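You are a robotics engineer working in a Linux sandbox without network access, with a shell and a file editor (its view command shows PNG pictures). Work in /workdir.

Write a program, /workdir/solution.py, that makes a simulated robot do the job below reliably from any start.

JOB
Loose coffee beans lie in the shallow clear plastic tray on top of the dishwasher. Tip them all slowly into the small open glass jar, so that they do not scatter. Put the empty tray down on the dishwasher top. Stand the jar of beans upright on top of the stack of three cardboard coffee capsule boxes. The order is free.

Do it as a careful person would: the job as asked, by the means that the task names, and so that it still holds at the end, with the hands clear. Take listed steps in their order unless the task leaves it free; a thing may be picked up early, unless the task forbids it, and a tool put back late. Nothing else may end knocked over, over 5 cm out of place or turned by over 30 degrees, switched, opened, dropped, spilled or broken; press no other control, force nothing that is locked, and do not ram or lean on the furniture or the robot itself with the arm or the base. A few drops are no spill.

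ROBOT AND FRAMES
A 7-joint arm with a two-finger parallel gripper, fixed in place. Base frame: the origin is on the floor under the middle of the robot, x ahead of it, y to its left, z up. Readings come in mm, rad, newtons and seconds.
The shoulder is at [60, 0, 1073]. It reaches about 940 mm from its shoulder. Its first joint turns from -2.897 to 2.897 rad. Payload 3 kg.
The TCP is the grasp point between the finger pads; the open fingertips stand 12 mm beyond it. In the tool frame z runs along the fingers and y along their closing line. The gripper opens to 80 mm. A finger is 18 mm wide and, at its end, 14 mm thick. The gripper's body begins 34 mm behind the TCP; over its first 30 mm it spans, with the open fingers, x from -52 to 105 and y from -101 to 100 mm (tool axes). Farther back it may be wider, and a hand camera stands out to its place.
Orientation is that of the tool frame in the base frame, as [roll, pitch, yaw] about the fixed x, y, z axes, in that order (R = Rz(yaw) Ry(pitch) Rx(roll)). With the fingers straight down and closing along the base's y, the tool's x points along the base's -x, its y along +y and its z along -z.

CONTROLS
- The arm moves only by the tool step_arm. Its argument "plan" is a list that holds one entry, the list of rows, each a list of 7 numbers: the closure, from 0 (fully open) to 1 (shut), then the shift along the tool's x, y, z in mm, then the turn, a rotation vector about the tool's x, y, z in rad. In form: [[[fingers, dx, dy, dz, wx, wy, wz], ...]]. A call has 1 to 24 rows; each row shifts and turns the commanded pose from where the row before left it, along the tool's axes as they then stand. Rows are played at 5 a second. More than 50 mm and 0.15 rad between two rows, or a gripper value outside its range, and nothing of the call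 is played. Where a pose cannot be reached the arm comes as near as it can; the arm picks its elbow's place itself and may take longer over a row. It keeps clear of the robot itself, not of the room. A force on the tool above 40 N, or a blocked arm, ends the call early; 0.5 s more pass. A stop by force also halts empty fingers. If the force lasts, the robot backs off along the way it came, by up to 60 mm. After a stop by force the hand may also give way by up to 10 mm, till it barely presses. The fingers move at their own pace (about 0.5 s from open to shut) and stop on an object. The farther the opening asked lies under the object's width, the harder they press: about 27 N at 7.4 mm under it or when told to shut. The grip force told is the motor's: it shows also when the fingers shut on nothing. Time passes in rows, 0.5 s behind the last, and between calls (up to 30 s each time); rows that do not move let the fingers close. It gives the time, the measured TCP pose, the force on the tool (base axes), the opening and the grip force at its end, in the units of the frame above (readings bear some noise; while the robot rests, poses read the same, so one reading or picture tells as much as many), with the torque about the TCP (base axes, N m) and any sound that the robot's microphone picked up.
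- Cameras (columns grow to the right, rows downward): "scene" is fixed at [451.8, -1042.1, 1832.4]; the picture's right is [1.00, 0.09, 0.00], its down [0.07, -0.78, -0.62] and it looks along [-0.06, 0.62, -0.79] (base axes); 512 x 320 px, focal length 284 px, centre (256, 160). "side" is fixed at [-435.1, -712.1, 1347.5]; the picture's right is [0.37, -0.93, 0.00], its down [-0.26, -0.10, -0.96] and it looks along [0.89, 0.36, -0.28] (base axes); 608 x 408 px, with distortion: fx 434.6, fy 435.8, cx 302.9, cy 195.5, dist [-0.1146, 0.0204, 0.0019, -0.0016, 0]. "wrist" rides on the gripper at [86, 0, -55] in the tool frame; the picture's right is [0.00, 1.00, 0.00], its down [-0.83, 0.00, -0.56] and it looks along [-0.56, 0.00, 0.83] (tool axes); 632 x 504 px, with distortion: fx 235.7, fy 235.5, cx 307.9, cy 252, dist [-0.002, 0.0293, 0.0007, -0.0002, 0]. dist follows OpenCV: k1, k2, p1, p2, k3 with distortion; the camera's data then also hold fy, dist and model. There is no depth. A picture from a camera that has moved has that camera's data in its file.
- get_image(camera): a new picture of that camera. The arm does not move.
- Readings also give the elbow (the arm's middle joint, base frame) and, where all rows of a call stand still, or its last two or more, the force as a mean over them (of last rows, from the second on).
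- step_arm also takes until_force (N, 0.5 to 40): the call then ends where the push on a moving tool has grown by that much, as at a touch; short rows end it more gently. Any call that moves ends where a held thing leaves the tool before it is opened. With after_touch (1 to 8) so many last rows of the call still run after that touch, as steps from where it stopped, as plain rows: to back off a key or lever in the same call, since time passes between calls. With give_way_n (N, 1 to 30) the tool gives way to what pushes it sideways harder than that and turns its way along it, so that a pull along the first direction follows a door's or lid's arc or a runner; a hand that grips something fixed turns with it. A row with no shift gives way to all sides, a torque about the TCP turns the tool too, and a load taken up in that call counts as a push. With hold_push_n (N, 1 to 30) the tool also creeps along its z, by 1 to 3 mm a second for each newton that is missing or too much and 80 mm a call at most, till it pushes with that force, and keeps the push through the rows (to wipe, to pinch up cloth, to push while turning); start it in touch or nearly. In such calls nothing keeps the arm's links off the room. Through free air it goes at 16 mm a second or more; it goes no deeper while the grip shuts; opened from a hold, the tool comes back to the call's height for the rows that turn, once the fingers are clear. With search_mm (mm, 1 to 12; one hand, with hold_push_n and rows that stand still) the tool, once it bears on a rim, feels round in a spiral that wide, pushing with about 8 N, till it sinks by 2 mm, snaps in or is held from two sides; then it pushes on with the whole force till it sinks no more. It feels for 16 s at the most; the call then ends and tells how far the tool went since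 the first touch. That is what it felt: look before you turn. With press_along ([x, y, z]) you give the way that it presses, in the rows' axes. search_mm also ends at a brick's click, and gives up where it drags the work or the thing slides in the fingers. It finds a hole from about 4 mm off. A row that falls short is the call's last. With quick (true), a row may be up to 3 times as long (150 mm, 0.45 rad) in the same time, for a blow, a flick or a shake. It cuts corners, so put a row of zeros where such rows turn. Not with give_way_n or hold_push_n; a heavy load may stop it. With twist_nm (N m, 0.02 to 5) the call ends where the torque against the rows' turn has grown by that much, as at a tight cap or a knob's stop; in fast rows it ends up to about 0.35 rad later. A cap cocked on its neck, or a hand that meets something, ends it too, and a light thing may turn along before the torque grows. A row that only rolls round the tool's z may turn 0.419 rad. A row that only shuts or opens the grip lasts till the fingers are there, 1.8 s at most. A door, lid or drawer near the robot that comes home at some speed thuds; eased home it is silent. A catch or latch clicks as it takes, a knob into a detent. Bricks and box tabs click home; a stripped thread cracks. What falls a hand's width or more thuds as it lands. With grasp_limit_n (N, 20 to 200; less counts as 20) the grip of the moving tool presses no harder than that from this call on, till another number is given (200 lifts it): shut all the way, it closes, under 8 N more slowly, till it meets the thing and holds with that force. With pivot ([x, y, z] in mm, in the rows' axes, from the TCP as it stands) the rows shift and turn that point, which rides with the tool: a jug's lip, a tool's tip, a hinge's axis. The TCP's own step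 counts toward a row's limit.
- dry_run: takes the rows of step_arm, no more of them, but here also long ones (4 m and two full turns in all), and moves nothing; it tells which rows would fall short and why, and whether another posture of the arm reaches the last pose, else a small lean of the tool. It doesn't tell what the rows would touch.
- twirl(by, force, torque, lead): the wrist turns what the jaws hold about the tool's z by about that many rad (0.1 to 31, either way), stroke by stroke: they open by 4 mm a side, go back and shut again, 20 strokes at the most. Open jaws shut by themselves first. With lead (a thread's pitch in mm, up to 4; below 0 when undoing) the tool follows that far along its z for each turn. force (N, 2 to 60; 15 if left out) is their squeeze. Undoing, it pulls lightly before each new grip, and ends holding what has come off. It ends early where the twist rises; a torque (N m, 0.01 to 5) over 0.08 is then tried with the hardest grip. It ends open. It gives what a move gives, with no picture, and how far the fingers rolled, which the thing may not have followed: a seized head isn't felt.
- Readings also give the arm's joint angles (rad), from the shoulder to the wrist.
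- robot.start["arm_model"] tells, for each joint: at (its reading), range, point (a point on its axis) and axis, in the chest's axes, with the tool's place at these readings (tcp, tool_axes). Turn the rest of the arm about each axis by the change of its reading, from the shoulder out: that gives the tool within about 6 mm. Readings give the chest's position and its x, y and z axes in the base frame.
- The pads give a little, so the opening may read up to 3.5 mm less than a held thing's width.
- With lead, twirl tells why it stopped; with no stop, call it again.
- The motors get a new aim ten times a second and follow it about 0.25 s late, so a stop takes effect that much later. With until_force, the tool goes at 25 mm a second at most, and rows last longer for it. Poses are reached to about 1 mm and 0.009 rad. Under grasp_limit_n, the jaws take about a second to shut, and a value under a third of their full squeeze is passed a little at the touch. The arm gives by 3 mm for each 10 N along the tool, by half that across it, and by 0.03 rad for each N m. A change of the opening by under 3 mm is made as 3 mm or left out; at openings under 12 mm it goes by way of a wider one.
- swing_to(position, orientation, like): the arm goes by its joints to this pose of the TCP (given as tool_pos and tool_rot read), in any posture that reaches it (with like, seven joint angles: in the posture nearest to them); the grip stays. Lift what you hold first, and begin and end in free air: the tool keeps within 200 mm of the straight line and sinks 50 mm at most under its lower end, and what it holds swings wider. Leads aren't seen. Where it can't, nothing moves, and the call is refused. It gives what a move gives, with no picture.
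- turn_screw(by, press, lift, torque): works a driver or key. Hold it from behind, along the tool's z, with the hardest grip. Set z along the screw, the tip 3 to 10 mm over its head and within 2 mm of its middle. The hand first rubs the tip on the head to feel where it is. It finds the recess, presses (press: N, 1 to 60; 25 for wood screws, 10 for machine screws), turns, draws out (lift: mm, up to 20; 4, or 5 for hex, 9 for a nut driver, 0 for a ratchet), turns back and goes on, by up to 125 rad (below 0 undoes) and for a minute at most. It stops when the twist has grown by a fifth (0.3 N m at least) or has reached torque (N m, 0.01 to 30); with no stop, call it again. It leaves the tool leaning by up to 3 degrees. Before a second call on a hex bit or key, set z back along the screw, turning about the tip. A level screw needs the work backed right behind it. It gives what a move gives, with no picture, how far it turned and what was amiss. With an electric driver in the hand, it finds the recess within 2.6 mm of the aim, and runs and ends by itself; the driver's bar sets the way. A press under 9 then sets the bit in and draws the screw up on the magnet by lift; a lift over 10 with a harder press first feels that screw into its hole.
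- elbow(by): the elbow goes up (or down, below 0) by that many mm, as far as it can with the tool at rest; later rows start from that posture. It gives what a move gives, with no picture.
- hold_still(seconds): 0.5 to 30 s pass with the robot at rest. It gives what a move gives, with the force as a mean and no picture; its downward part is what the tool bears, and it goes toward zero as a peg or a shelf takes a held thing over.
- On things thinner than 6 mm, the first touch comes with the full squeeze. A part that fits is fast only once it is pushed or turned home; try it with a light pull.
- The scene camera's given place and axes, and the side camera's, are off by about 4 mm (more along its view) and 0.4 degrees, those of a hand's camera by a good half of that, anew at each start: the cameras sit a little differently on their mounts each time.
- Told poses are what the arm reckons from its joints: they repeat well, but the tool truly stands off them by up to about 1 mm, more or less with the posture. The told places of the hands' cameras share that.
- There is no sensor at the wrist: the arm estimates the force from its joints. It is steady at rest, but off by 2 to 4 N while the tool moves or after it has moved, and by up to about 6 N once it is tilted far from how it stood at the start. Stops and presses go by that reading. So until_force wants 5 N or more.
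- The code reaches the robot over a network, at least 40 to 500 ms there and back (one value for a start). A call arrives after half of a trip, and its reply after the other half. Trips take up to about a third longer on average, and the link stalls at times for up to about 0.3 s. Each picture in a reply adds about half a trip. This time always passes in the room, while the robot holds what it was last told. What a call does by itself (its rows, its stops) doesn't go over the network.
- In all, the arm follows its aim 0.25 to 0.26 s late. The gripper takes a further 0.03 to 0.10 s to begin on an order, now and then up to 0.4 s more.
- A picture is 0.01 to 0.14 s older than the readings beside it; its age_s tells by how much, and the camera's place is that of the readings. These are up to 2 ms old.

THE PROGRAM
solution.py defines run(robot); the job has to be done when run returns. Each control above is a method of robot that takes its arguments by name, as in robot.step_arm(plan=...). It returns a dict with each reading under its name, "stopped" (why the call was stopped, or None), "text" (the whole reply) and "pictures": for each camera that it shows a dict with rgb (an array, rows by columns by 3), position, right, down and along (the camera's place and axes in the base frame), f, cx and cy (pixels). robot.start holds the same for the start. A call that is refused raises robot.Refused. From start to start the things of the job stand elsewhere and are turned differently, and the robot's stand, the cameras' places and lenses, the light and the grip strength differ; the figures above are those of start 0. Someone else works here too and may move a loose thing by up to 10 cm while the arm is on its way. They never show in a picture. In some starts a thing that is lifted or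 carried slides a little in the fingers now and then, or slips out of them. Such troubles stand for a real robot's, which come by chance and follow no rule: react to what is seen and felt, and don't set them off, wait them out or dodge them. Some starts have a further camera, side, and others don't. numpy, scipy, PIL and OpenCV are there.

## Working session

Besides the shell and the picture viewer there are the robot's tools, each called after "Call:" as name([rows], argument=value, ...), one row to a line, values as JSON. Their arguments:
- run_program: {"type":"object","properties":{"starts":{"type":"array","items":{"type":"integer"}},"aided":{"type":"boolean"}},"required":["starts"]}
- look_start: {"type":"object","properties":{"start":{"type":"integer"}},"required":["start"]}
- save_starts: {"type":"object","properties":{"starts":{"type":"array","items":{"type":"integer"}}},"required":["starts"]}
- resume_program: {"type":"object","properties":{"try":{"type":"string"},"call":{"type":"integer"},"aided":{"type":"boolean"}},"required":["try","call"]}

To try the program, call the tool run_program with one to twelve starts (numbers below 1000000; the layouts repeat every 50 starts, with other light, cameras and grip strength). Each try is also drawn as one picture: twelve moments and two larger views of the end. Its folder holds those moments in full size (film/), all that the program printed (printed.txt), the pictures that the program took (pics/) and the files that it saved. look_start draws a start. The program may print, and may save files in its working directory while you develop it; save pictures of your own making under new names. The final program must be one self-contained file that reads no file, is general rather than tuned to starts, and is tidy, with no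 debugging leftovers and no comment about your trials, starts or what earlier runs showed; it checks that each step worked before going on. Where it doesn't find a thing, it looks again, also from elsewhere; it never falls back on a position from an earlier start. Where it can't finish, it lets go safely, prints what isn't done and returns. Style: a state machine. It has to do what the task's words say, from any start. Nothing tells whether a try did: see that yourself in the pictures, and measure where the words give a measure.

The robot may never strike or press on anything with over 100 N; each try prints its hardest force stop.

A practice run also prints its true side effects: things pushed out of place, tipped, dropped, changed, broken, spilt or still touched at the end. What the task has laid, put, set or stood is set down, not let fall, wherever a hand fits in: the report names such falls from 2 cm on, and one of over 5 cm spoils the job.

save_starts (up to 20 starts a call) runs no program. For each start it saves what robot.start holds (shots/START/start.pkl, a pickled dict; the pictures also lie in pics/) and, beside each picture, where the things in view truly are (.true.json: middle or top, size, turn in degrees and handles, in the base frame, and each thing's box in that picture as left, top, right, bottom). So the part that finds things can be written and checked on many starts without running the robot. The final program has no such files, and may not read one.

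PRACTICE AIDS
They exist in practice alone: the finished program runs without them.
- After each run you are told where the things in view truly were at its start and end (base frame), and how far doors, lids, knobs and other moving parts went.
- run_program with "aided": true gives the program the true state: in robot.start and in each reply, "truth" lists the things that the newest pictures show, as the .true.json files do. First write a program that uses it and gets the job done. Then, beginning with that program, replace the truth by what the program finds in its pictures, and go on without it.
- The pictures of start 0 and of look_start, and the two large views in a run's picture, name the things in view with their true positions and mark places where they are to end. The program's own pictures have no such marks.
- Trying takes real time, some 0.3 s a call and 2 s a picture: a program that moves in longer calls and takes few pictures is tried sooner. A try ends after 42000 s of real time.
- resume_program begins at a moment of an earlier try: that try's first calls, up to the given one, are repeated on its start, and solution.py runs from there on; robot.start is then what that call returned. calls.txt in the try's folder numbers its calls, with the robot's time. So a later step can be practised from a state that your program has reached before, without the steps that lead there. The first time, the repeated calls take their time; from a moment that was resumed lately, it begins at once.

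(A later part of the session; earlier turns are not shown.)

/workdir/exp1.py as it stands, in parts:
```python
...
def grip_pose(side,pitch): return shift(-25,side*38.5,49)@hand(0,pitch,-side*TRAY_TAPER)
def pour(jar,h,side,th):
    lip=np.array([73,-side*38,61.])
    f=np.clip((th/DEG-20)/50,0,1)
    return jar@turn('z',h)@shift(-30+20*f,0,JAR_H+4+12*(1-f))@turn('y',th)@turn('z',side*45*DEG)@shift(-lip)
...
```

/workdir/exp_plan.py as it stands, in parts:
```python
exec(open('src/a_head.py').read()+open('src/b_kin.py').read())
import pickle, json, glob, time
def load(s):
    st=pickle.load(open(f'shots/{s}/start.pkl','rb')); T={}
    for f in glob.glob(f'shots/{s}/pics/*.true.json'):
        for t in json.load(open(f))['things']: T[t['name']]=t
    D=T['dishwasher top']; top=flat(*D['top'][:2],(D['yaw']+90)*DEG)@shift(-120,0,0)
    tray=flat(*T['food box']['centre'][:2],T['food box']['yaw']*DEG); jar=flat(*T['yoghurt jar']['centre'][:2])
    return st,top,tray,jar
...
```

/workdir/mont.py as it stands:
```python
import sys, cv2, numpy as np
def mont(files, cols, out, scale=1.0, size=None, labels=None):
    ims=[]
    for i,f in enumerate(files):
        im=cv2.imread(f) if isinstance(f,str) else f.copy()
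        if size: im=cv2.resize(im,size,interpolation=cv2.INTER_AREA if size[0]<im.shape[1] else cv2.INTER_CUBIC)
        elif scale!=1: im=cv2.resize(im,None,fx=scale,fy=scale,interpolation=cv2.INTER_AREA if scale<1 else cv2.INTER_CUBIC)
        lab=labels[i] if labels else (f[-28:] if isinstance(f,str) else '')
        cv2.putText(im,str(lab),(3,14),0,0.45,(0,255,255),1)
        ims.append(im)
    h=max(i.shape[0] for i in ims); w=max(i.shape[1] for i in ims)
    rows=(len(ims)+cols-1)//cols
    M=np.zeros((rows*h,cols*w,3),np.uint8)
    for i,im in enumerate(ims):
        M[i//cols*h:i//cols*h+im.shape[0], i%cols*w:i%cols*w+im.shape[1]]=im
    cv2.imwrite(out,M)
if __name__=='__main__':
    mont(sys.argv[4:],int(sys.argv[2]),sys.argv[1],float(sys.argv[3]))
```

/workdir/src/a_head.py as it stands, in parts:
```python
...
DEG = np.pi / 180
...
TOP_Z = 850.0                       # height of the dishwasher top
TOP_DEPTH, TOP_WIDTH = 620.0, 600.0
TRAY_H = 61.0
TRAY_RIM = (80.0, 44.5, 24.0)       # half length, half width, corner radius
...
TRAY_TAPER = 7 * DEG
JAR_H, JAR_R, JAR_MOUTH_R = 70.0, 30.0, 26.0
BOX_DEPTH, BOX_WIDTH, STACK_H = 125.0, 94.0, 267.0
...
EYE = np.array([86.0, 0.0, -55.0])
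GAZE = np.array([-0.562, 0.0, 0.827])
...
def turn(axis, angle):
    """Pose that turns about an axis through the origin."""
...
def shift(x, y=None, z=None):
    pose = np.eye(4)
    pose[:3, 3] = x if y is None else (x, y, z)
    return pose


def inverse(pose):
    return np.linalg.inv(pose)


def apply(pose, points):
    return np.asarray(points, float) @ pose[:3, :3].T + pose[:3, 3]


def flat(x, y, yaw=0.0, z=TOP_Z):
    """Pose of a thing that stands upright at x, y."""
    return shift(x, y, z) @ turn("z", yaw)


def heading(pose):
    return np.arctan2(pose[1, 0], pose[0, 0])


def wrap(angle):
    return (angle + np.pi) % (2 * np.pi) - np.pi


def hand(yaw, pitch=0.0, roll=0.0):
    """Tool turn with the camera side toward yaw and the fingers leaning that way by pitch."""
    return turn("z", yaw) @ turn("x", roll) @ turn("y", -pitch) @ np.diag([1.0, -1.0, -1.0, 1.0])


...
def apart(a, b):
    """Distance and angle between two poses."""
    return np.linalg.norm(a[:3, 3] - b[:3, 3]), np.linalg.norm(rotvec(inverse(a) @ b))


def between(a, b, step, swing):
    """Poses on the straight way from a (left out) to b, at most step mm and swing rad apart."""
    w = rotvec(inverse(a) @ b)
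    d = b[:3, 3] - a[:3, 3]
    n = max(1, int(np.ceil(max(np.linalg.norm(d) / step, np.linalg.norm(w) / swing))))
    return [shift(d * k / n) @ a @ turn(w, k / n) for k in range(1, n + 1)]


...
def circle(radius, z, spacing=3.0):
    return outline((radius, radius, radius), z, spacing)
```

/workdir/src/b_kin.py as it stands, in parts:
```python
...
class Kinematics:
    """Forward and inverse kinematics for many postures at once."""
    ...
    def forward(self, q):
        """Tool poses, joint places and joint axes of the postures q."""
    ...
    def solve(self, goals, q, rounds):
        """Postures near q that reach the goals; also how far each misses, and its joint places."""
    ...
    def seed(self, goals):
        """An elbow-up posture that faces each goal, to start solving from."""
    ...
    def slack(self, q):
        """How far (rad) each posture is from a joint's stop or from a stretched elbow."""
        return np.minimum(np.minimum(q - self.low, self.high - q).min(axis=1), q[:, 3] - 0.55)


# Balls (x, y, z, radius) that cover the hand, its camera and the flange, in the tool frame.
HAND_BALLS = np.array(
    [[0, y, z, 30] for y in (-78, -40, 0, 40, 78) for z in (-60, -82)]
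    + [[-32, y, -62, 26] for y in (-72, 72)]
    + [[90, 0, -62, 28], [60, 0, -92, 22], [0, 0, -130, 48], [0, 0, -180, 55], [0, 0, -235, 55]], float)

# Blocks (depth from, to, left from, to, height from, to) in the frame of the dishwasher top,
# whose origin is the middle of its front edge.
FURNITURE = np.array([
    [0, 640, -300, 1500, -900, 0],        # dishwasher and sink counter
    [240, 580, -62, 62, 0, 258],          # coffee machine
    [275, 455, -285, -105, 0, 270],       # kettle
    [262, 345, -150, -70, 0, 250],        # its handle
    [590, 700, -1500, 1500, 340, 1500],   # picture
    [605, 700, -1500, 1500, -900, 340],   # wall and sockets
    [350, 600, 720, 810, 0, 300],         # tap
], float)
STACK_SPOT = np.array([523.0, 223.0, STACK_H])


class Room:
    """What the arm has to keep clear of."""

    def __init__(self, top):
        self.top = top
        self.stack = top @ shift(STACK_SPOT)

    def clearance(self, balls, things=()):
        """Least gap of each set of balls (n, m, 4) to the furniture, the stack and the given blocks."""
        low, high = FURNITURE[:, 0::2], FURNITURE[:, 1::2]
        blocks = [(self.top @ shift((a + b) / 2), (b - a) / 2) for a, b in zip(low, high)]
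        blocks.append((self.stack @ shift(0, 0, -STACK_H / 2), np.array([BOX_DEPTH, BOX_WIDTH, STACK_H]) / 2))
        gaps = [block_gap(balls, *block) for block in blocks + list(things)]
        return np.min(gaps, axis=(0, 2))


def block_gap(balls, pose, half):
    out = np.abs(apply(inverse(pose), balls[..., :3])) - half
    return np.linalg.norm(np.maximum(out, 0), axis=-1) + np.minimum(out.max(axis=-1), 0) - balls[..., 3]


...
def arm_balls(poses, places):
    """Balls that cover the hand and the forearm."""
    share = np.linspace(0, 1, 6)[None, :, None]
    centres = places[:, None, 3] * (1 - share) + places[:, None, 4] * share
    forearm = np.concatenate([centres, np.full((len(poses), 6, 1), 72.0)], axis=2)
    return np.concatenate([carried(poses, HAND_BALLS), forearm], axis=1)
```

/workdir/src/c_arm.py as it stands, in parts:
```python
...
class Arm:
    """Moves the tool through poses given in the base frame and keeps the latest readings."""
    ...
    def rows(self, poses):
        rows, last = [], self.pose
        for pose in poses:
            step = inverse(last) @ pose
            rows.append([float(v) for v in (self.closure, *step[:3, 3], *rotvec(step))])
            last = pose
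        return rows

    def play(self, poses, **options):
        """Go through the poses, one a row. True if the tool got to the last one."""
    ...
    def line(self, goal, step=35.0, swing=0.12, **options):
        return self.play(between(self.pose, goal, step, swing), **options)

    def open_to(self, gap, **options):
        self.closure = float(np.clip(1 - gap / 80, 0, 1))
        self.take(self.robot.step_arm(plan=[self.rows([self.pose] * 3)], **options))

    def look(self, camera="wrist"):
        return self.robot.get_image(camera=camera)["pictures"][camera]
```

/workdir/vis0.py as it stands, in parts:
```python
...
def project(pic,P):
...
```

View /workdir/v/a.png

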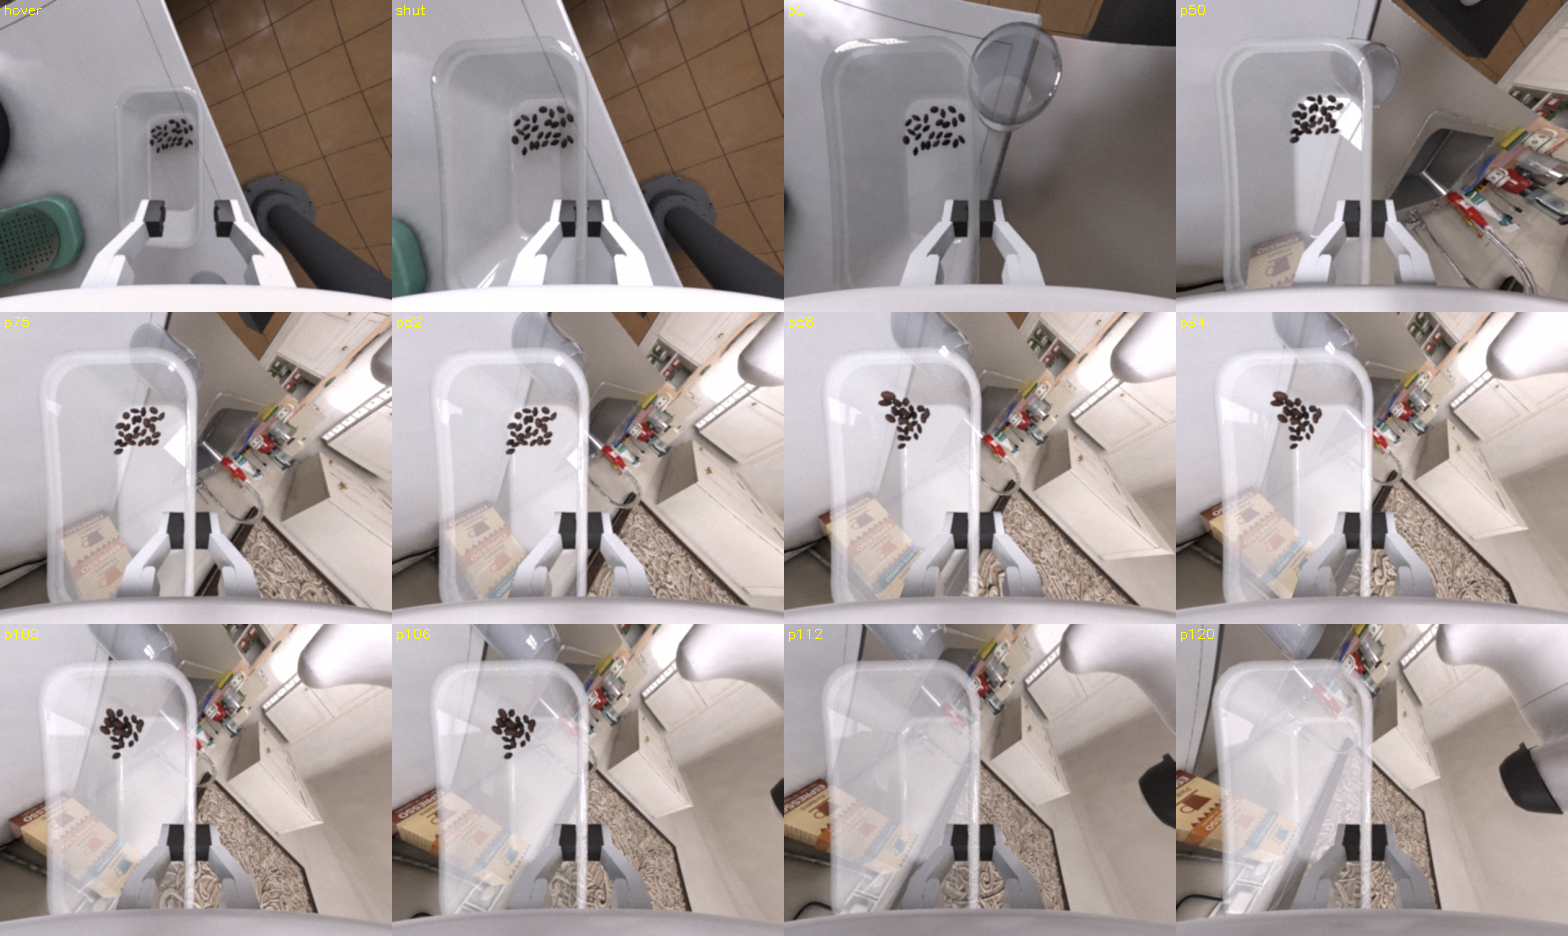

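View /workdir/v/b.png

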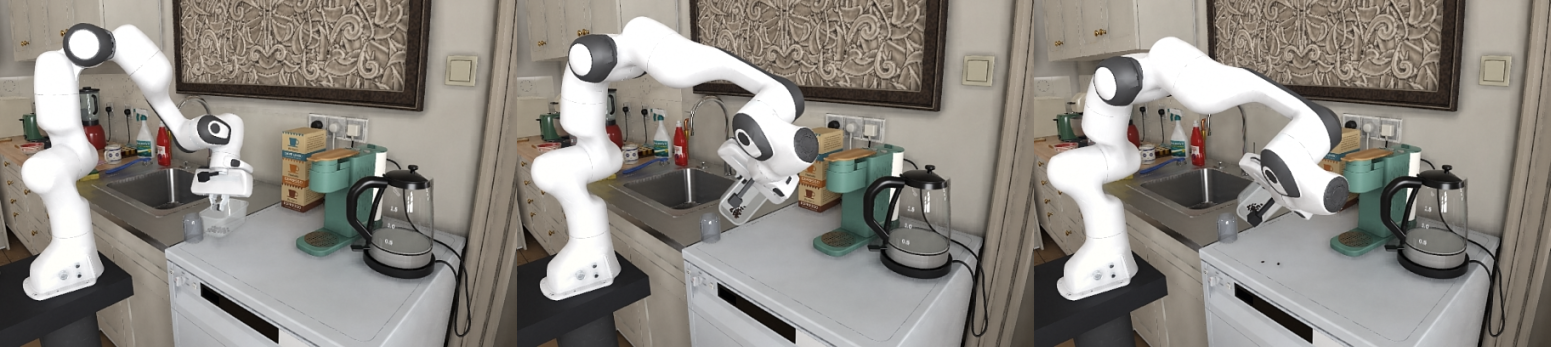

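```bash
cd /workdir
cat > exp_plan3.py <<'E'
from exp_plan import *
st,top,tray,jar=load(0); K=Kinematics(st)
def follow2(K,room,paths):
    n=len(paths); best=np.full(n,-9.); info=[None]*n
    for e in (0,0.9,-0.9):
      for w in (0,1.3,-1.3):
        q=K.seed(paths[:,0]); q[:,2]=e; q[:,0]-=e; q[:,4]=w
        sl=np.full(n,9.);ms=np.zeros(n);cl=np.full(n,999.);se=np.full(n,999.);lim=np.zeros(n,int)
        for i in range(paths.shape[1]):
            q,m,pl=K.solve(paths[:,i],q,25 if i==0 else 8)
            B=arm_balls(paths[:,i],pl); s=K.slack(q)
            lim=np.where(s<sl,np.minimum(q-K.low,K.high-q).argmin(1)+1,lim)
            sl=np.minimum(sl,s); ms=np.maximum(ms,m); cl=np.minimum(cl,room.clearance(B))
            se=np.minimum(se,(np.linalg.norm(B[:,:-6,:2]-K.shoulder[:2],axis=2)-B[:,:-6,3]).min(1)-90)
        sc=np.minimum(np.minimum(sl,cl/80),se/120)-ms/10
        for k in np.where(sc>best)[0]:
            best[k]=sc[k]; info[k]='x' if ms[k]>3 else ('j%d'%lim[k] if sl[k]<=min(cl[k]/80,se[k]/120) else 'c' if cl[k]/80<se[k]/120 else 's')
    return best,info
H=np.arange(-180,180,20)
print('h     ',' '.join('%6d'%h for h in H))
for pitch in (30,):
  for O in [(165,-490),(265,-590)]:
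    top=flat(*O); room=Room(top)
    for u,v in [(80,190),(160,190),(80,80),(80,-30)]:
        jar=top@shift(u,v,0)
        for side in (1,-1):
          G=grip_pose(side,pitch*DEG)
          P=[[pour(jar,h*DEG,side,th*DEG)@G for th in (0,20,40,60,80,100,120)] for h in H]
          b,i=follow2(K,room,np.array(P))
          print('%s %3d %3d %2d'%(O[0],u,v,side),' '.join('%4.1f%-2s'%(max(x,-.9),y) for x,y in zip(b,i)))
E
python3 exp_plan3.py
```

```text
h        -180   -160   -140   -120   -100    -80    -60    -40    -20      0     20     40     60     80    100    120    140    160
165  80 190  1 -0.9None  0.0j4  0.0j4 -0.9x  -0.9None -0.9None -0.9None -0.9None -0.9c  -0.1c   0.1j7  0.1j7  0.2j7  0.2j4 -0.9x  -0.9None -0.9None -0.9None
165  80 190 -1 -0.1c   0.5j4  0.5j4  0.3j4  0.1j4 -0.9None -0.9None -0.9None -0.9None -0.9x  -0.9x  -0.9x  -0.9x  -0.9None -0.9None -0.9None -0.9None -0.8c 
165 160 190  1 -0.9None  0.1j4  0.2j4  0.1j4 -0.9x  -0.9None -0.9None -0.9None -0.9c  -0.3c  -0.4c  -0.0c   0.1c  -0.3c  -0.9c  -0.9x  -0.9None -0.9None
165 160 190 -1 -0.1c  -0.2c   0.0c   0.1c  -0.2c  -0.9c  -0.9None -0.9None -0.9None -0.9x  -0.9x  -0.9x  -0.9x  -0.9x  -0.9None -0.9None -0.9x  -0.8c 
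165  80  80  1 -0.4c   0.2c   0.3j4  0.1j4 -0.9x  -0.9None -0.9x  -0.9c  -0.9c  -0.9c  -0.5c  -0.1c   0.2j7  0.2j7  0.1c  -0.9x  -0.9None -0.9x 
165  80  80 -1 -0.9c  -0.5c  -0.1c   0.3c   0.2j4 -0.2c  -0.9None -0.9x  -0.7c  -0.9x  -0.9x  -0.9x   0.0j2 -0.9None -0.9x   0.0j4 -0.6c  -0.9c 
165  80 -30  1 -0.9c  -0.9c  -0.1c   0.3j7  0.0j7 -0.9x  -0.9None -0.9None -0.9x  -0.9c  -0.9c  -0.8c  -0.3c  -0.9x  -0.9x  -0.9x  -0.9None -0.9c 
165  80 -30 -1 -0.9c  -0.9c  -0.6c  -0.9x  -0.9None -0.9None -0.9x  -0.9c  -0.9c  -0.9None -0.9None -0.9None -0.9None -0.9None -0.9x  -0.9x  -0.9x  -0.7c 
265  80 190  1  0.2j7  0.3j7  0.4j7  0.3j4  0.1j4 -0.9x  -0.9None -0.9x  -0.9x  -0.1c   0.4j7  0.4j7  0.3j7  0.2j7 -0.2c  -0.8c  -0.9None -0.9None
265  80 190 -1 -0.1c   0.6c   0.9c   0.7j6  0.3j6 -0.9x  -0.9x  -0.5c  -0.7x   0.2j4 -0.9x  -0.9x  -0.9x  -0.9None -0.9None -0.1c  -0.7c  -0.8c 
265 160 190  1 -0.1c   0.3j7  0.4j7  0.4j7  0.3j7  0.1j7 -0.9None -0.9None -0.9x  -0.9None -0.4c  -0.0c   0.1c  -0.3c  -0.9c  -0.9c  -0.9x  -0.9None
265 160 190 -1 -0.1c  -0.2c   0.0c   0.1c  -0.9x  -0.9None -0.9None -0.9None -0.4c  -0.3c   0.4j6 -0.9None -0.9None -0.9None -0.9None -0.9x  -0.9c  -0.9c 
265  80  80  1 -0.4c   0.2c   0.5j7  0.4j7  0.2j7 -0.9None -0.9None -0.9None -0.9None -0.9x  -0.5c  -0.1c   0.1j4 -0.9x  -0.9x  -0.9x  -0.9None -0.9c 
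265  80  80 -1 -0.9c  -0.5c  -0.1c  -0.9x  -0.9None -0.9None -0.9None -0.9x  -0.7c  -0.1c  -0.9None -0.9None -0.9x  -0.9None -0.9None -0.9x  -0.9x  -0.9x 
265  80 -30  1 -0.9c  -0.9c  -0.1c  -0.9x  -0.9None -0.9None -0.9None -0.9None -0.9None -0.9None -0.9x  -0.9x  -0.9None -0.9None -0.9None -0.9None -0.9None -0.9x 
265  80 -30 -1 -0.9None -0.9x  -0.9x  -0.9None -0.9None -0.9None -0.9None -0.9None -0.9None -0.9c  -0.9x  -0.9x  -0.9x  -0.9None -0.9None -0.9None -0.9None -0.9None
```

```bash
cd /workdir
python3 - <<'E'
s=open('src/b_kin.py').read()
i=s.index('# Balls (x, y, z, radius)')
s=s[:i]+'''# Balls (x, y, z, radius) that cover the hand, its camera and the flange, in the tool frame.
HAND_BALLS = np.array(
    [[0, y, z, 30] for y in (-76, -38, 0, 38, 76) for z in (-62, -82)]
    + [[-30, y, -62, 25] for y in (-72, 72)]
    + [[90, 0, -62, 26], [60, 0, -92, 22], [0, 0, -130, 48], [0, 0, -180, 52], [0, 0, -235, 52]], float)
OPEN_FINGER_BALLS = np.array([[0, y, z, 15] for y in (-50, 50) for z in (0, -25)], float)
TRAY_BALLS = np.array([[x, y, z, 20] for x in (-62, -21, 21, 62) for y in (-27, 27) for z in (18, 45)], float)
JAR_BALLS = np.array([[0, 0, 25, 32], [0, 0, 45, 32]], float)

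# Blocks (depth from, to, left from, to, height from, to) in the frame of the dishwasher top,
# whose origin is the middle of its front edge.
FURNITURE = np.array([
    [0, 640, -300, 1500, -900, 0],        # dishwasher and sink counter
    [240, 580, -62, 62, 0, 258],          # coffee machine
    [275, 455, -285, -105, 0, 270],       # kettle
    [262, 345, -150, -70, 0, 250],        # its handle
    [590, 700, -1500, 1500, 340, 1500],   # picture
    [605, 700, -1500, 1500, -900, 340],   # wall and sockets
    [350, 600, 720, 810, 0, 300],         # tap
], float)
STACK_SPOT = np.array([523.0, 223.0, STACK_H])


def block_gap(balls, blocks):
    """Least gap between each set of balls (n, m, 4) and the blocks (pose, half size)."""
    gap = np.full(len(balls), np.inf)
    for pose, half in blocks:
        out = np.abs(apply(inverse(pose), balls[..., :3])) - half
        reach = np.linalg.norm(np.maximum(out, 0), axis=-1) + np.minimum(out.max(axis=-1), 0)
        gap = np.minimum(gap, (reach - balls[..., 3]).min(axis=1))
    return gap


def tray_block(tray):
    return tray @ shift(0, 0, TRAY_H / 2), np.array([TRAY_RIM[0], TRAY_RIM[1], TRAY_H / 2])


def jar_block(jar):
    return jar @ shift(0, 0, JAR_H / 2), np.array([JAR_R - 2, JAR_R - 2, JAR_H / 2])


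def stack_block(stack):
    return stack @ shift(0, 0, -STACK_H / 2), np.array([BOX_DEPTH, BOX_WIDTH, STACK_H]) / 2


def carried(poses, balls):
    """Balls that ride with each of the poses, in the base frame."""
    centres = balls[:, :3] @ poses[:, :3, :3].transpose(0, 2, 1) + poses[:, None, :3, 3]
    return np.concatenate([centres, np.tile(balls[:, 3:], (len(poses), 1, 1))], axis=2)


class Room:
    """Where the furniture stands, and how well the arm can move between it."""

    def __init__(self, kinematics, top):
        self.kin = kinematics
        self.top = top
        self.stack = top @ shift(STACK_SPOT)
        low, high = FURNITURE[:, 0::2], FURNITURE[:, 1::2]
        self.counter, *self.appliances = [(top @ shift((a + b) / 2), (b - a) / 2) for a, b in zip(low, high)]

    def spot(self, depth, left, yaw=0.0):
        return self.top @ shift(depth, left, 0) @ turn("z", yaw)

    def inside(self, poses):
        """How far within the front and side edges of the dishwasher top the poses lie."""
        local = apply(inverse(self.top), poses[..., :3, 3])
        return np.minimum(local[..., 0], TOP_WIDTH / 2 - np.abs(local[..., 1]))

    def ease(self, paths, q=None, things=(), balls=HAND_BALLS):
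        """Follow tool paths (n, m, 4, 4) from the posture q, or from a fresh one.

        Gives each path's least margin (0: at a limit or in touch, 1: ample) and its postures.
        """
        paths = np.asarray(paths)
        blocks = [self.counter, *self.appliances, stack_block(self.stack), *things]
        q = self.kin.seed(paths[:, 0]) if q is None else np.broadcast_to(q, (len(paths), 7))
        share = np.linspace(0, 1, 6)[None, :, None]
        margins, postures = [], []
        for k, poses in enumerate(paths.transpose(1, 0, 2, 3)):
            q, miss, places = self.kin.solve(poses, q, 6 if k else 25)
            forearm = places[:, None, 3] * (1 - share) + places[:, None, 4] * share
            forearm = np.concatenate([forearm, np.full((len(q), 6, 1), 68.0)], axis=2)
            hand_balls = carried(poses, balls)
            gap = block_gap(np.concatenate([hand_balls, forearm], axis=1), blocks)
            own = np.linalg.norm(hand_balls[..., :2] - self.kin.shoulder[:2], axis=2) - hand_balls[..., 3]
            margins += [self.kin.slack(q) / 0.25, gap / 25, (own.min(axis=1) - 120) / 40, 3 - miss]
            postures.append(q)
        return np.min(margins, axis=0), np.stack(postures, axis=1)

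    def load_ease(self, paths, balls, things=()):
        """Least margin of a carried thing along its own paths (n, m, 4, 4)."""
        paths = np.asarray(paths)
        gap = block_gap(carried(paths.reshape(-1, 4, 4), balls), [*self.appliances, *things])
        return gap.reshape(len(paths), -1).min(axis=1) / 15

'''
open('src/b_kin.py','w').write(s)
E
cat > src/d_plan.py <<'E'

# ---------------------------------------------------------------- planning

AMPLE = 1.4             # a margin beyond this is no better
LOW, HIGH = 22.0, 88.0  # carrying heights: just off the top, and over the jar
HOVER = 65.0            # the hand looks from this far over a grip
FULL_TILT = 124 * DEG
JAR_PITCH = 33 * DEG


def pinch(side, pitch):
    """The tool's pose in the tray's frame: on a long wall, with the camera over the pouring (+x) end."""
    return shift(-25, side * 40.0, TRAY_H - 12) @ hand(0, pitch, -side * TRAY_TAPER)


def clasp(pitch=JAR_PITCH):
    """The tool's pose in the jar's frame."""
    return shift(0, 0, 47) @ hand(0, pitch) @ shift(0, 0, -3)


def lip(side):
    """The outer tip of the pouring corner, across from the pinched wall, in the tray's frame."""
    a, b, r = TRAY_RIM
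    return np.array([a - r + r * np.sqrt(0.5), -side * (b - r + r * np.sqrt(0.5)), TRAY_H])


def tipped(jar, way, side, tilt):
    """The tray's pose when tipped by tilt toward the heading way, its lip drawing up to the jar's mouth."""
    near = np.clip((tilt / DEG - 10) / 60, 0, 1)
    height = np.interp(tilt / DEG, (0, 45, 75), (LOW + TRAY_H, JAR_H + 16, JAR_H + 3))
    return (flat(*jar[:2, 3], way, jar[2, 3]) @ shift(-62 + 54 * near, 0, height)
            @ turn("y", tilt) @ turn("z", side * 45 * DEG) @ shift(-lip(side)))


def glide(start, end, spin, z, via=None, count=10):
    """Upright poses at height z from over start to over end, turning by spin, bent through via."""
    a, b = start[:2, 3], end[:2, 3]
    pull = (a + b) / 2 if via is None else 2 * via[:2, 3] - (a + b) / 2
    return [flat(*((1 - t) ** 2 * a + 2 * t * (1 - t) * pull + t * t * b), heading(start) + spin * t, z)
            for t in np.linspace(0, 1, count)]


def spins(start, end):
    """The turns about the vertical that lead from start to end."""
    short = wrap(heading(end) - heading(start))
    return [s for s in (short, short - np.sign(short) * 2 * np.pi) if abs(s) < 4.6]


def smooth(poses, step, swing):
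    return [p for a, b in zip(poses, poses[1:]) for p in between(a, b, step, swing)]


def tray_ways(room, start, end, jar):
    """Ways to carry the tray level from start to end: (poses, margin, cost), the clear ones only."""
    vias = [None] + [room.spot(u, v) for u in (60, 150) for v in (-60, 60)] + [room.spot(190, 150)]
    ways, costs = [], []
    for spin in spins(start, end):
        for via in vias:
            for height in (LOW, HIGH):
                way = glide(start, end, spin, TOP_Z + height, via, 12)
                length = np.linalg.norm(np.diff([p[:2, 3] for p in way], axis=0), axis=1).sum()
                ways.append([start] + way + [end])
                costs.append(0.3 * (height == HIGH) + 0.04 * abs(spin) + length / 3000)
    ways = np.array(ways)
    margin = room.load_ease(ways[:, 2:-2], TRAY_BALLS, [jar_block(jar), stack_block(room.stack)])
    depth = apply(inverse(room.top), ways[:, :, :3, 3])[..., 0].min(axis=1)
    costs = np.array(costs) + np.clip(50 - depth, 0, 60) / 100
    return [(w, m, c) for w, m, c in zip(ways, margin, costs) if m > 0.4]


def tilts(jar, way, side, first=0.0):
    return [tipped(jar, way, side, t) for t in np.linspace(first, FULL_TILT, 7)]


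def pour_plans(room, jar, tray, grips, q=None):
    """Ranked plans to bring the tray to the jar and tip it.

    grips lists (turn of the tray's frame, side, tool in that frame). With q, the posture of the arm,
    the tray is taken to be in or under the hand already.
    """
    ways = heading(room.top) + np.arange(-180, 180, 10) * DEG
    block = [jar_block(jar)]
    plans, paths = [], []
    for flip, side, grip in grips:
        start = tray @ turn("z", flip)
        reach = [shift(0, 0, HOVER) @ start @ grip, start @ grip]
        if q is None and room.ease([reach], things=block)[0][0] < 0.2:
            continue
        pours = np.array([tilts(jar, way, side) for way in ways])
        margin = np.minimum(room.ease(pours @ grip, things=block)[0],
                            room.load_ease(pours, TRAY_BALLS, [stack_block(room.stack)]))
        for k in np.argsort(-margin)[:7]:
            if margin[k] < 0.2:
                break
            for carry, clear, cost in tray_ways(room, start, pours[k, 0], jar):
                path = np.concatenate([carry, pours[k, 1:]]) @ grip
                paths.append(path if q is not None else np.concatenate([reach[:1], path]))
                plans.append(dict(tray=start, side=side, grip=grip, way=ways[k], carry=carry, path=paths[-1],
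                                  margin=min(clear, margin[k] + 0.3), cost=cost))
    if not plans:
        return []
    margins, postures = room.ease(paths, q, block)
    for plan, margin, posture in zip(plans, margins, postures):
        plan["margin"] = min(plan["margin"], margin)
        plan["worth"] = min(plan["margin"], AMPLE) - plan["cost"]
        plan["posture"] = posture[0]
    return sorted((p for p in plans if p["margin"] > 0.2), key=lambda p: -p["worth"])


def all_pinches():
    return [(flip, side, pinch(side, pitch * DEG)) for flip in (0, np.pi) for side in (1, -1) for pitch in (30, 18)]


def jar_plans(room, jar, goal, things, pitches, held=None, q=None):
    """Ranked plans to take the jar and stand it at goal, on the dishwasher or on the stack.

    With held (the tool in the jar's frame) and q, the jar is in the hand already.
    """
    on_stack = goal[2, 3] > TOP_Z + 100
    heights = (goal[2, 3] + 28,) if on_stack else (TOP_Z + LOW, TOP_Z + HIGH)
    vias = [None] if on_stack else [None, room.spot(60, 0), room.spot(160, 0), room.spot(160, 120)]
    firsts = [heading(jar)] if held is not None else np.arange(0, 360, 15) * DEG
    grips = [held] if held is not None else [clasp(pitch) for pitch in pitches]
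    balls = HAND_BALLS if held is not None else np.r_[HAND_BALLS, OPEN_FINGER_BALLS]
    plans, paths = [], []
    for grip in grips:
        starts = np.array([flat(*jar[:2, 3], yaw, jar[2, 3]) for yaw in firsts])
        reach = np.stack([shift(0, 0, HOVER) @ starts @ grip, starts @ grip], axis=1)
        first = room.ease(reach, q, things, balls)[0] if held is None else np.array([AMPLE])
        ends = np.array([flat(*goal[:2, 3], yaw, goal[2, 3]) for yaw in np.arange(0, 360, 15) * DEG])
        last = room.ease(np.stack([shift(0, 0, 28) @ ends @ grip, ends @ grip], axis=1), None, things, balls)[0]
        for i in np.argsort(-first)[:8]:
            for j in np.argsort(-last)[:6]:
                if min(first[i], last[j]) < 0.2:
                    continue
                for spin in spins(starts[i], ends[j]):
                    for z in heights:
                        for via in vias:
                            rise = [starts[i], shift(0, 0, (z - jar[2, 3]) / 2) @ starts[i]]
                            carry = np.array(rise + glide(starts[i], ends[j], spin, z, via) + [ends[j]])
                            paths.append(np.concatenate([reach[i, :0 if held is not None else 1], carry @ grip]))
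                            cost = 0.12 * abs(spin) + 0.3 * (z > heights[0]) + 0.1 * (via is not None)
                            plans.append(dict(jar=starts[i], grip=grip, carry=carry, path=paths[-1],
                                              margin=min(first[i], last[j]), cost=cost))
    if not plans:
        return []
    margins, postures = room.ease(paths, q, things)
    clear = room.load_ease([p["carry"][2:-1] for p in plans], JAR_BALLS, [*things, stack_block(room.stack)])
    for plan, margin, free, posture in zip(plans, margins, clear, postures):
        plan["margin"] = min(plan["margin"], margin, free)
        plan["worth"] = min(plan["margin"], AMPLE) - plan["cost"]
        plan["posture"] = posture[0]
    return sorted((p for p in plans if p["margin"] > 0.2), key=lambda p: -p["worth"])


def pouring_spots(room, tray):
    """Places on the dishwasher top where the jar may stand for the pouring."""
    spots = np.array([room.spot(u, v) for u in (75, 110, 150) for v in (215, 170, 120, 60)])
    return spots[block_gap(carried(spots, JAR_BALLS), [tray_block(tray)]) > 45]

E
cat > exp_plan4.py <<'E'
exec(open('src/a_head.py').read()+open('src/b_kin.py').read()+open('src/d_plan.py').read())
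import pickle, json, glob, time
def load(s):
    st=pickle.load(open(f'shots/{s}/start.pkl','rb')); T={}
    for f in glob.glob(f'shots/{s}/pics/*.true.json'):
        for t in json.load(open(f))['things']: T[t['name']]=t
    D=T['dishwasher top']; top=flat(*D['top'][:2],(D['yaw']+90)*DEG)@shift(-120,0,0)
    tray=flat(*T['food box']['centre'][:2],T['food box']['yaw']*DEG); jar=flat(*T['yoghurt jar']['centre'][:2])
    return st,top,tray,jar
def desc(room,p):
    if not p: return 'none'
    p=p[0]; return 'w%.2f m%.2f s%+d h%4.0f %s'%(p['worth'],p['margin'],p['side'],wrap(p['way']-heading(room.top))/DEG,'hi' if p['carry'][3][2,3]>900 else 'lo')
if __name__=='__main__':
  for s in range(0,50):
    st,top,tray,jar=load(s); K=Kinematics(st); room=Room(K,top); t0=time.time()
    p=pour_plans(room,jar,tray,all_pinches()); t1=time.time()
    o='%2d %s %s %.1fs'%(s,apply(inverse(top),jar[:3,3])[:2].round(),desc(room,p),t1-t0)
    if not p or p[0]['margin']<0.9:
        R=[(pour_plans(room,sp,tray,all_pinches()),sp) for sp in pouring_spots(room,tray)]
        R=[r for r in R if r[0]]
        if R:
            p,sp=max(R,key=lambda r:r[0][0]['worth']); 
            j=jar_plans(room,jar,sp,[tray_block(tray)],(0,JAR_PITCH))
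            o+=' -> %s %s move %s %.0fs'%(apply(inverse(top),sp[:3,3])[:2].round(),desc(room,p),'%.2f'%j[0]['margin'] if j else None,time.time()-t1); jar=sp
        else: o+=' -> NONE'
    j=jar_plans(room,jar,room.stack,[],(JAR_PITCH,))
    print(o,'| stack','%.2f %.2f'%(j[0]['margin'],j[0]['cost']) if j else None,flush=True)
E
timeout 570 python3 exp_plan4.py
```

```text
 0 [ 51. 200.] w0.63 m1.16 s-1 h-150 hi 0.5s | stack 0.33 0.00
 1 [197. 259.] w0.48 m1.07 s-1 h-120 hi 0.3s | stack 0.25 0.00
 2 [225. 194.] w-0.13 m0.50 s+1 h-120 hi 0.6s -> [150. 170.] w0.97 m1.08 s+1 h  40 lo move 1.40 9s | stack 0.33 0.00
 3 [161. 181.] w0.85 m0.95 s+1 h  40 lo 0.6s | stack 0.33 0.09
 4 [ 78. 121.] w0.63 m1.14 s+1 h  50 lo 0.7s | stack 0.25 0.00
 5 [212. 235.] w1.11 m1.24 s+1 h  40 lo 0.7s | stack 0.33 0.00
 6 [30.  8.] w0.32 m0.87 s+1 h-120 hi 0.4s -> [150. 170.] w0.89 m0.97 s+1 h  40 lo move 1.40 8s | stack 0.33 0.00
 7 [154. 265.] w0.40 m1.07 s-1 h-110 hi 1.1s | stack 0.33 0.06
 8 [147. 145.] w0.54 m1.07 s+1 h-120 hi 0.4s | stack 0.33 0.00
 9 [113. 116.] w0.71 m0.72 s+1 h  60 lo 0.6s -> [150. 170.] w1.03 m1.08 s+1 h  40 lo move 1.38 8s | stack 0.33 0.00
10 [ 68. -30.] w0.48 m0.60 s+1 h  70 lo 0.4s -> [150. 170.] w0.95 m1.06 s+1 h  40 lo move 1.40 9s | stack 0.33 0.00
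11 [99. 82.] w0.67 m0.81 s+1 h  70 lo 0.5s -> [150. 215.] w1.12 m1.33 s+1 h  40 lo move 1.40 8s | stack 0.25 0.00
12 [166. 146.] w0.26 m0.78 s+1 h-100 hi 0.7s -> [150. 215.] w1.13 m1.26 s+1 h  40 lo move 1.40 12s | stack 0.33 0.00
13 [ 46. 228.] w0.50 m1.09 s-1 h-170 hi 0.8s | stack 0.33 0.03
14 [45. 19.] w0.65 m1.07 s+1 h-130 hi 1.0s | stack 0.33 0.00
15 [29. 40.] w0.61 m1.07 s-1 h-130 hi 0.3s | stack 0.33 0.00
16 [150. 195.] w0.46 m0.59 s+1 h  40 lo 0.7s -> [ 75. 120.] w0.59 m1.07 s-1 h-110 hi move 1.40 8s | stack 0.33 0.00
17 [145.  49.] w-0.26 m0.33 s+1 h-110 hi 0.3s -> [150. 170.] w0.64 m0.73 s+1 h  50 lo move 1.38 7s | stack 0.33 0.00
18 [126. 100.] w0.12 m0.64 s+1 h-100 hi 0.4s -> [150. 170.] w1.00 m1.08 s+1 h  40 lo move 1.38 9s | stack 0.33 0.00
19 [187. 177.] w0.29 m0.77 s+1 h-120 hi 0.7s -> [150. 170.] w0.93 m0.98 s+1 h  40 lo move 1.40 10s | stack 0.33 0.00
20 [209. 192.] none 0.4s -> [150. 170.] w0.92 m0.98 s+1 h  40 lo move 1.40 7s | stack 0.33 0.00
21 [184. 249.] w1.10 m1.19 s+1 h  40 lo 0.6s | stack 0.33 0.00
22 [213. 188.] w-0.37 m0.29 s+1 h-120 hi 0.5s -> [150. 215.] w1.28 m1.47 s+1 h  40 lo move 1.40 12s | stack 0.25 0.00
23 [ 55. 199.] w0.60 m1.08 s-1 h-140 hi 0.8s | stack 0.33 0.00
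24 [ 88. 230.] w0.54 m1.07 s-1 h-100 hi 0.7s | stack 0.25 0.00
25 [144.  45.] none 0.2s -> [ 75. 120.] w0.56 m1.07 s-1 h-110 hi move 1.38 4s | stack 0.33 0.00
26 [230. 154.] none 0.3s -> [150. 215.] w1.19 m1.31 s+1 h  40 lo move 1.40 8s | stack 0.25 0.00
27 [218. 221.] w0.59 m0.66 s+1 h  40 lo 0.7s -> [150. 215.] w1.25 m1.32 s+1 h  40 lo move 1.40 8s | stack 0.25 0.00
28 [ 89. 100.] w0.67 m0.79 s+1 h  60 lo 1.1s -> [150. 170.] w1.01 m1.08 s+1 h  40 lo move 1.40 12s | stack 0.33 0.00
29 [ 95. 164.] w0.64 m1.07 s-1 h-100 hi 1.5s | stack 0.33 0.00
30 [ 35. 146.] w0.63 m1.07 s-1 h-120 hi 1.6s | stack 0.33 0.00
31 [26. 94.] w0.22 m0.59 s-1 h-140 hi 1.0s -> [150. 170.] w0.64 m0.73 s+1 h  40 lo move 1.37 13s | stack 0.33 0.00
32 [169. 196.] w0.77 m1.14 s-1 h  20 lo 0.7s | stack 0.33 0.00
33 [103. 170.] w0.71 m1.25 s-1 h-120 hi 1.0s | stack 0.33 0.00
34 [209. 261.] w0.86 m0.94 s+1 h  40 lo 1.0s | stack 0.33 0.00
35 [200. 133.] none 0.4s -> [150. 215.] w1.00 m1.14 s+1 h  50 lo move 1.27 9s | stack 0.25 0.00
36 [ 61. 261.] w0.83 m1.40 s-1 h-160 hi 1.3s | stack 0.33 0.03
37 [123. 169.] w0.92 m0.98 s+1 h  50 lo 0.9s | stack 0.33 0.00
38 [154. 234.] w0.57 m1.07 s+1 h-130 hi 1.2s | stack 0.25 0.00
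39 [104. 201.] w0.73 m1.20 s-1 h-160 hi 2.1s | stack 0.33 0.00
40 [179. 166.] w0.64 m1.07 s+1 h-110 hi 0.8s | stack 0.33 0.03
41 [61. 11.] w0.24 m0.69 s+1 h  60 lo 0.5s -> [150. 215.] w1.28 m1.47 s+1 h  40 lo move 1.40 12s | stack 0.25 0.00
42 [58. 33.] w0.45 m0.67 s+1 h  70 lo 0.6s -> [150. 215.] w1.13 m1.26 s+1 h  40 lo move 1.40 15s | stack 0.33 0.00
43 [206. 215.] w0.66 m0.88 s+1 h  40 lo 0.6s -> [150. 215.] w1.18 m1.44 s+1 h  40 lo move 1.40 9s | stack 0.25 0.00
44 [ 52. 184.] w0.60 m1.07 s-1 h-140 hi 0.9s | stack 0.33 0.00
45 [142.  87.] w0.33 m0.83 s+1 h-100 hi 0.7s -> [150. 170.] w0.97 m1.08 s+1 h  40 lo move 1.38 15s | stack 0.33 0.00
46 [ 72. 128.] w0.64 m1.07 s-1 h-110 hi 1.4s | stack 0.33 0.00
47 [142. -20.] none 0.3s -> [75. 60.] w0.62 m1.07 s+1 h-110 hi move 1.40 9s | stack 0.25 0.00
48 [138.  99.] w-0.05 m0.36 s+1 h-120 hi 0.7s -> [150. 215.] w1.33 m1.47 s+1 h  40 lo move 1.40 13s | stack 0.25 0.00
49 [109. 111.] w0.60 m1.07 s+1 h-110 hi 0.9s | stack 0.25 0.00
```

```bash
cd /workdir
python3 - <<'E'
# triangulate the picture frame's lower front edge
import pickle, cv2
from vis0 import *
from mont import mont
L=pickle.load(open('runs/005_start29/log.pkl','rb'))
ims=[]
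P=[[l for l in L if l['name']=='stack2'][0]['pic']]+[pickle.load(open(f'shots/{s}/start.pkl','rb'))['pictures'][c] for s,c in ((0,'scene'),(21,'scene'),(0,'side'))]
for p in P:
    im=cv2.resize(p['rgb'][...,::-1].copy(),None,fx=1.2,fy=1.2)
    for x,z,c in [(850,1220,(255,0,0)),(815,1220,(0,0,255)),(815,1275,(0,255,0))]:
        uv=project(p,np.array([[x,y,z] for y in np.arange(-700,0,25)]))*1.2
        for u,v in uv: cv2.circle(im,(int(u),int(v)),1,c,-1)
    ims.append(im[:390])
mont(ims,2,'v/a.png')
E
cat > dev_aided.py <<'E'
import pickle
class Spy:
    def __init__(s,robot):
        s.r=robot; s.start=robot.start; s.Refused=robot.Refused; s.T={}; s.log=[]; s.tag='start'; s.n=0; s.note(robot.start,'start'); s.reply=robot.start
        for c,p in robot.start['pictures'].items(): s.keep(c,p)
    def keep(s,c,p):
        q=dict(p); q['rgb']=cv2.imencode('.png',p['rgb'])[1]
        s.log.append(dict(name=s.tag,cam=c,pic=q,truth=dict(s.T),reply={k:s.reply.get(k) for k in ('tool_pos','tool_rot','finger_gap','joint angles','time_s')},call=s.n))
    def note(s,r,what):
        for t in r.get('truth') or []:
            if 'size' not in t: continue
            o=s.T.get(t['name'])
            if o and 'centre' in t and s.tag.split()[0] not in s.held.get(t['name'],()) and np.linalg.norm(np.subtract(o['centre'],t['centre']))>4:
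                print('!! moved',t['name'],o['centre'],t['centre'],o['yaw'],t['yaw'],'call',s.n,what,s.tag,'tcp',s.reply.get('tool_pos'),r.get('tool_pos'),r.get('time_s'))
            s.T[t['name']]=t
    held={'food box':('lifttray','carrytray','stage','pour','back','puttray'),'yoghurt jar':('liftjar','carryjar','setjar')}
    def __getattr__(s,k):
        def f(**kw):
            r=getattr(s.r,k)(**kw); s.n+=1; s.note(r,k)
            if 'tool_pos' in r: s.reply=r
            if r.get('stopped'): print('   stop:',s.tag,s.n,r['stopped'])
            for c,p in r.get('pictures',{}).items(): s.keep(c,p)
            return r
        return f
def gaze_at(point,dist,yaw,pitch=34*DEG):
    R=hand(yaw,pitch); return shift(np.asarray(point)-dist*R[:3,:3]@GAZE)@R@shift(-EYE)
def travel(arm,room,goal,like,things):
    balls=np.r_[HAND_BALLS,OPEN_FINGER_BALLS]; kin=room.kin; best=None
    for z in (0,1030,1110,1200,1280):
        a=shift(0,0,max(0,z-arm.pose[2,3]))@arm.pose; b=shift(0,0,max(0,z-goal[2,3]))@goal
        q,miss,_=kin.solve(np.array([a,b]),np.array([arm.joints,like]),20)
        n=int(np.abs(q[1]-q[0]).max()/0.12)+2
        mid=kin.forward(np.linspace(q[0],q[1],n))[0]
        path=smooth([arm.pose,*mid,goal],40,0.13)
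        m=room.ease([path],arm.joints,things,balls)[0][0]
        if best is None or m>best[0]+0.1: best=(m,path,z)
        if m>0.8: break
    ok=arm.play(best[1])
    if not ok or best[0]<0.3: print('   travel',ok,'%.2f'%best[0],best[2],arm.reply['text'][-200:] if not ok else '')
    return ok
def view(arm,room,point,dist,things):
    poses=np.array([gaze_at(point,dist,y*DEG) for y in range(0,360,15)])
    m,q=room.ease(poses[:,None],None,things,np.r_[HAND_BALLS,OPEN_FINGER_BALLS])
    k=np.argmax(np.minimum(m,AMPLE)-0.1*np.abs(q[:,0]-arm.joints).sum(1))
    travel(arm,room,poses[k],q[k,0],things); return arm.look()
def run(robot):
    spy=Spy(robot)
    try: job(spy)
    finally: pickle.dump(spy.log,open('log.pkl','wb'))
def job(spy):
    arm=Arm(spy); kin=Kinematics(spy.start); T=spy.T
    D=T['dishwasher top']; room=Room(kin,flat(*D['top'][:2],(D['yaw']+90)*DEG)@shift(-120,0,0))
    TR=lambda: flat(*T['food box']['centre'][:2],T['food box']['yaw']*DEG)
    JA=lambda: flat(*T['yoghurt jar']['centre'][:2])
    def tag(t): spy.tag=t
    tag('survey'); view(arm,room,room.spot(170,0)[:3,3],520,[]); arm.look('scene'); arm.look('side')
    tag('survey2'); view(arm,room,room.spot(110,60)[:3,3],380,[])
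    tag('stack'); view(arm,room,(room.stack@shift(-110,0,0))[:3,3],260,[])
    def move_jar(goal,pitches):
        things=[tray_block(TR())]
        for attempt in range(4):
            jar=JA(); p=jar_plans(room,jar,goal,things,pitches)[0]
            tag('hoverjar'); arm.closure=0; travel(arm,room,p['path'][0],p['posture'],things+[jar_block(jar)]); arm.look()
            if apart(JA(),jar)[0]>3: continue
            tag('downjar'); arm.line(p['path'][1],step=15,until_force=12); arm.look()
            if apart(JA(),jar)[0]>3: arm.line(p['path'][0]); continue
            tag('shutjar'); arm.open_to(0); g0=arm.gap; arm.look()
            tag('liftjar'); arm.line(shift(0,0,LOW)@arm.pose,step=8); arm.look()
            def rel(): return apply(inverse(arm.pose),T['yoghurt jar']['centre']).round(),T['yoghurt jar']['tilt'],arm.gap
            print('jar',g0,arm.reply['grip_force'],rel(),'m%.2f'%p['margin'])
            if arm.gap<40: print('!! jar lost at lift',T['yoghurt jar']); arm.open_to(80); arm.line(shift(0,0,HOVER)@arm.pose); arm.look(); continue
            tag('carryjar'); poses=smooth([arm.pose,*p['path'][3 if p['path'][2][2,3]<arm.pose[2,3] else 2:-1]],22,0.08)
            for i in range(0,len(poses),10):
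                ok=arm.play(poses[i:i+10]); arm.look(); print('   ',ok,rel(),arm.pose[:3,3].round())
                if arm.gap<40: break
            if arm.gap<40: print('!! jar lost',T['yoghurt jar']); arm.open_to(80); arm.line(shift(0,0,HOVER)@arm.pose); arm.look(); continue
            tag('setjar'); arm.line(shift(0,0,-4)@p['path'][-1],step=4,until_force=6); print('set',arm.reply['contact_force'],(arm.pose[:3,3]-p['path'][-1][:3,3]).round(1)); arm.look()
            arm.open_to(80); tag('leavejar'); arm.line(shift(0,0,HOVER)@arm.pose@shift(0,0,-10),step=15); arm.look()
            return
    for attempt in range(5):
        tray,jar=TR(),JA()
        P=pour_plans(room,jar,tray,all_pinches())
        if not P or P[0]['margin']<0.75:
            R=[(pour_plans(room,sp,tray,all_pinches()),sp) for sp in pouring_spots(room,tray)]
            R=[r for r in R if r[0]]; best,sp=max(R,key=lambda r:r[0][0]['worth'])
            if not P or best[0]['worth']>P[0]['worth']+0.2:
                move_jar(sp,(0,JAR_PITCH)); continue
        p=P[0]; side=p['side']; G=p['grip']; print('plan',side,round(wrap(p['way']-heading(room.top))/DEG),'%.2f'%p['margin'],p['carry'][3][2,3])
        tag('hovertray'); arm.closure=1-40/80; travel(arm,room,p['path'][0],p['posture'],[tray_block(tray),jar_block(jar)]); arm.look()
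        if apart(TR(),tray)[0]>3 or apart(JA(),jar)[0]>3: continue
        d=spy.dry_run(plan=[arm.rows(p['path'][1:])]); 
        if 'would fall short' in d: print('DRY',d['text'])
        tag('downtray'); arm.line(p['path'][1],step=15,until_force=12); arm.look()
        if apart(TR(),tray)[0]>3: arm.line(p['path'][0]); continue
        tag('shuttray'); arm.open_to(0); arm.look()
        def rel(): return apply(G@inverse(arm.pose),T['food box']['centre']).round(),T['food box']['tilt'],arm.gap
        tag('lifttray'); arm.line(shift(0,0,LOW)@arm.pose,step=8); arm.look(); print('tray',rel(),arm.reply['grip_force'])
        tag('carrytray'); poses=smooth([arm.pose,*p['path'][2:15]],18,0.07)
        for i in range(0,len(poses),10):
            if arm.gap<3: break
            ok=arm.play(poses[i:i+10]); arm.look(); print('   ',ok,rel(),arm.pose[:3,3].round())
        if arm.gap<3 or np.linalg.norm(rel()[0]-[0,0,30])>25:
            print('!! tray lost',T['food box']); arm.open_to(40); arm.line(shift(0,0,HOVER)@arm.pose); arm.look(); continue
        tag('stage'); arm.look('scene'); jar=JA(); last=0
        for th in (25,50,70,84,96,104,110,116,124):
            G=shift(-(np.array([0,0,30.5])-rel()[0])*-1*0)@G
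            off=rel()[0]-[0,0,30.5]
            tag('pour %d'%th); rate=3 if th<=70 else 1.5 if th<=84 else 0.7
            ok=arm.play([tipped(jar,p['way'],side,x*DEG)@shift(-off)@G for x in np.linspace(last,th,int(np.ceil((th-last)/rate))+1)[1:]]); last=th
            arm.look()
            if not ok or th in (70,124) or np.abs(off).max()>3: print('   pour',th,ok,rel(),arm.joints,'model',room.ease([[arm.pose]],arm.joints)[0].round(2))
            jar=JA()
        tag('back'); arm.play([tipped(jar,p['way'],side,x*DEG)@G for x in np.arange(120,-1,-5)]); arm.look()
        here=arm.pose@inverse(G); here=flat(*here[:2,3],heading(here),here[2,3]); C=[]
        for u,v in ((110,-100),(110,-20),(120,-170),(140,200)):
            for y in range(0,360,30):
                e=room.spot(u,v,y*DEG)
                if block_gap(carried(e[None],TRAY_BALLS),[jar_block(jar)])[0]<70 or room.ease([[e@G,shift(0,0,HOVER)@e@G]],None,[jar_block(jar)])[0][0]<0.5: continue
                C+=tray_ways(room,here,e,jar)
        m,_=room.ease([c[0]@G for c in C],arm.joints,[jar_block(jar)])
        k=np.argmax([min(a,c[1],AMPLE)-c[2] for a,c in zip(m,C)]); W=C[k][0]@G
        tag('puttray'); poses=smooth([arm.pose,*W[1:-1]],25,0.09)
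        for i in range(0,len(poses),24): ok=arm.play(poses[i:i+24]); arm.look(); print('   put',ok,rel(),'%.2f'%m[k])
        arm.line(shift(0,0,-4)@W[-1],step=4,until_force=6); print('set',arm.reply['contact_force'],(arm.pose[:3,3]-W[-1][:3,3]).round(1))
        arm.open_to(40); tag('leavetray'); arm.line(shift(0,0,HOVER)@arm.pose,step=15); arm.look()
        break
    move_jar(room.stack@shift(-10,0,0),(JAR_PITCH,))
    tag('end'); view(arm,room,room.spot(110,60)[:3,3],400,[])
E
cat src/a_head.py src/b_kin.py src/c_arm.py src/d_plan.py dev_aided.py > solution.py
```

```text
(no output)
```

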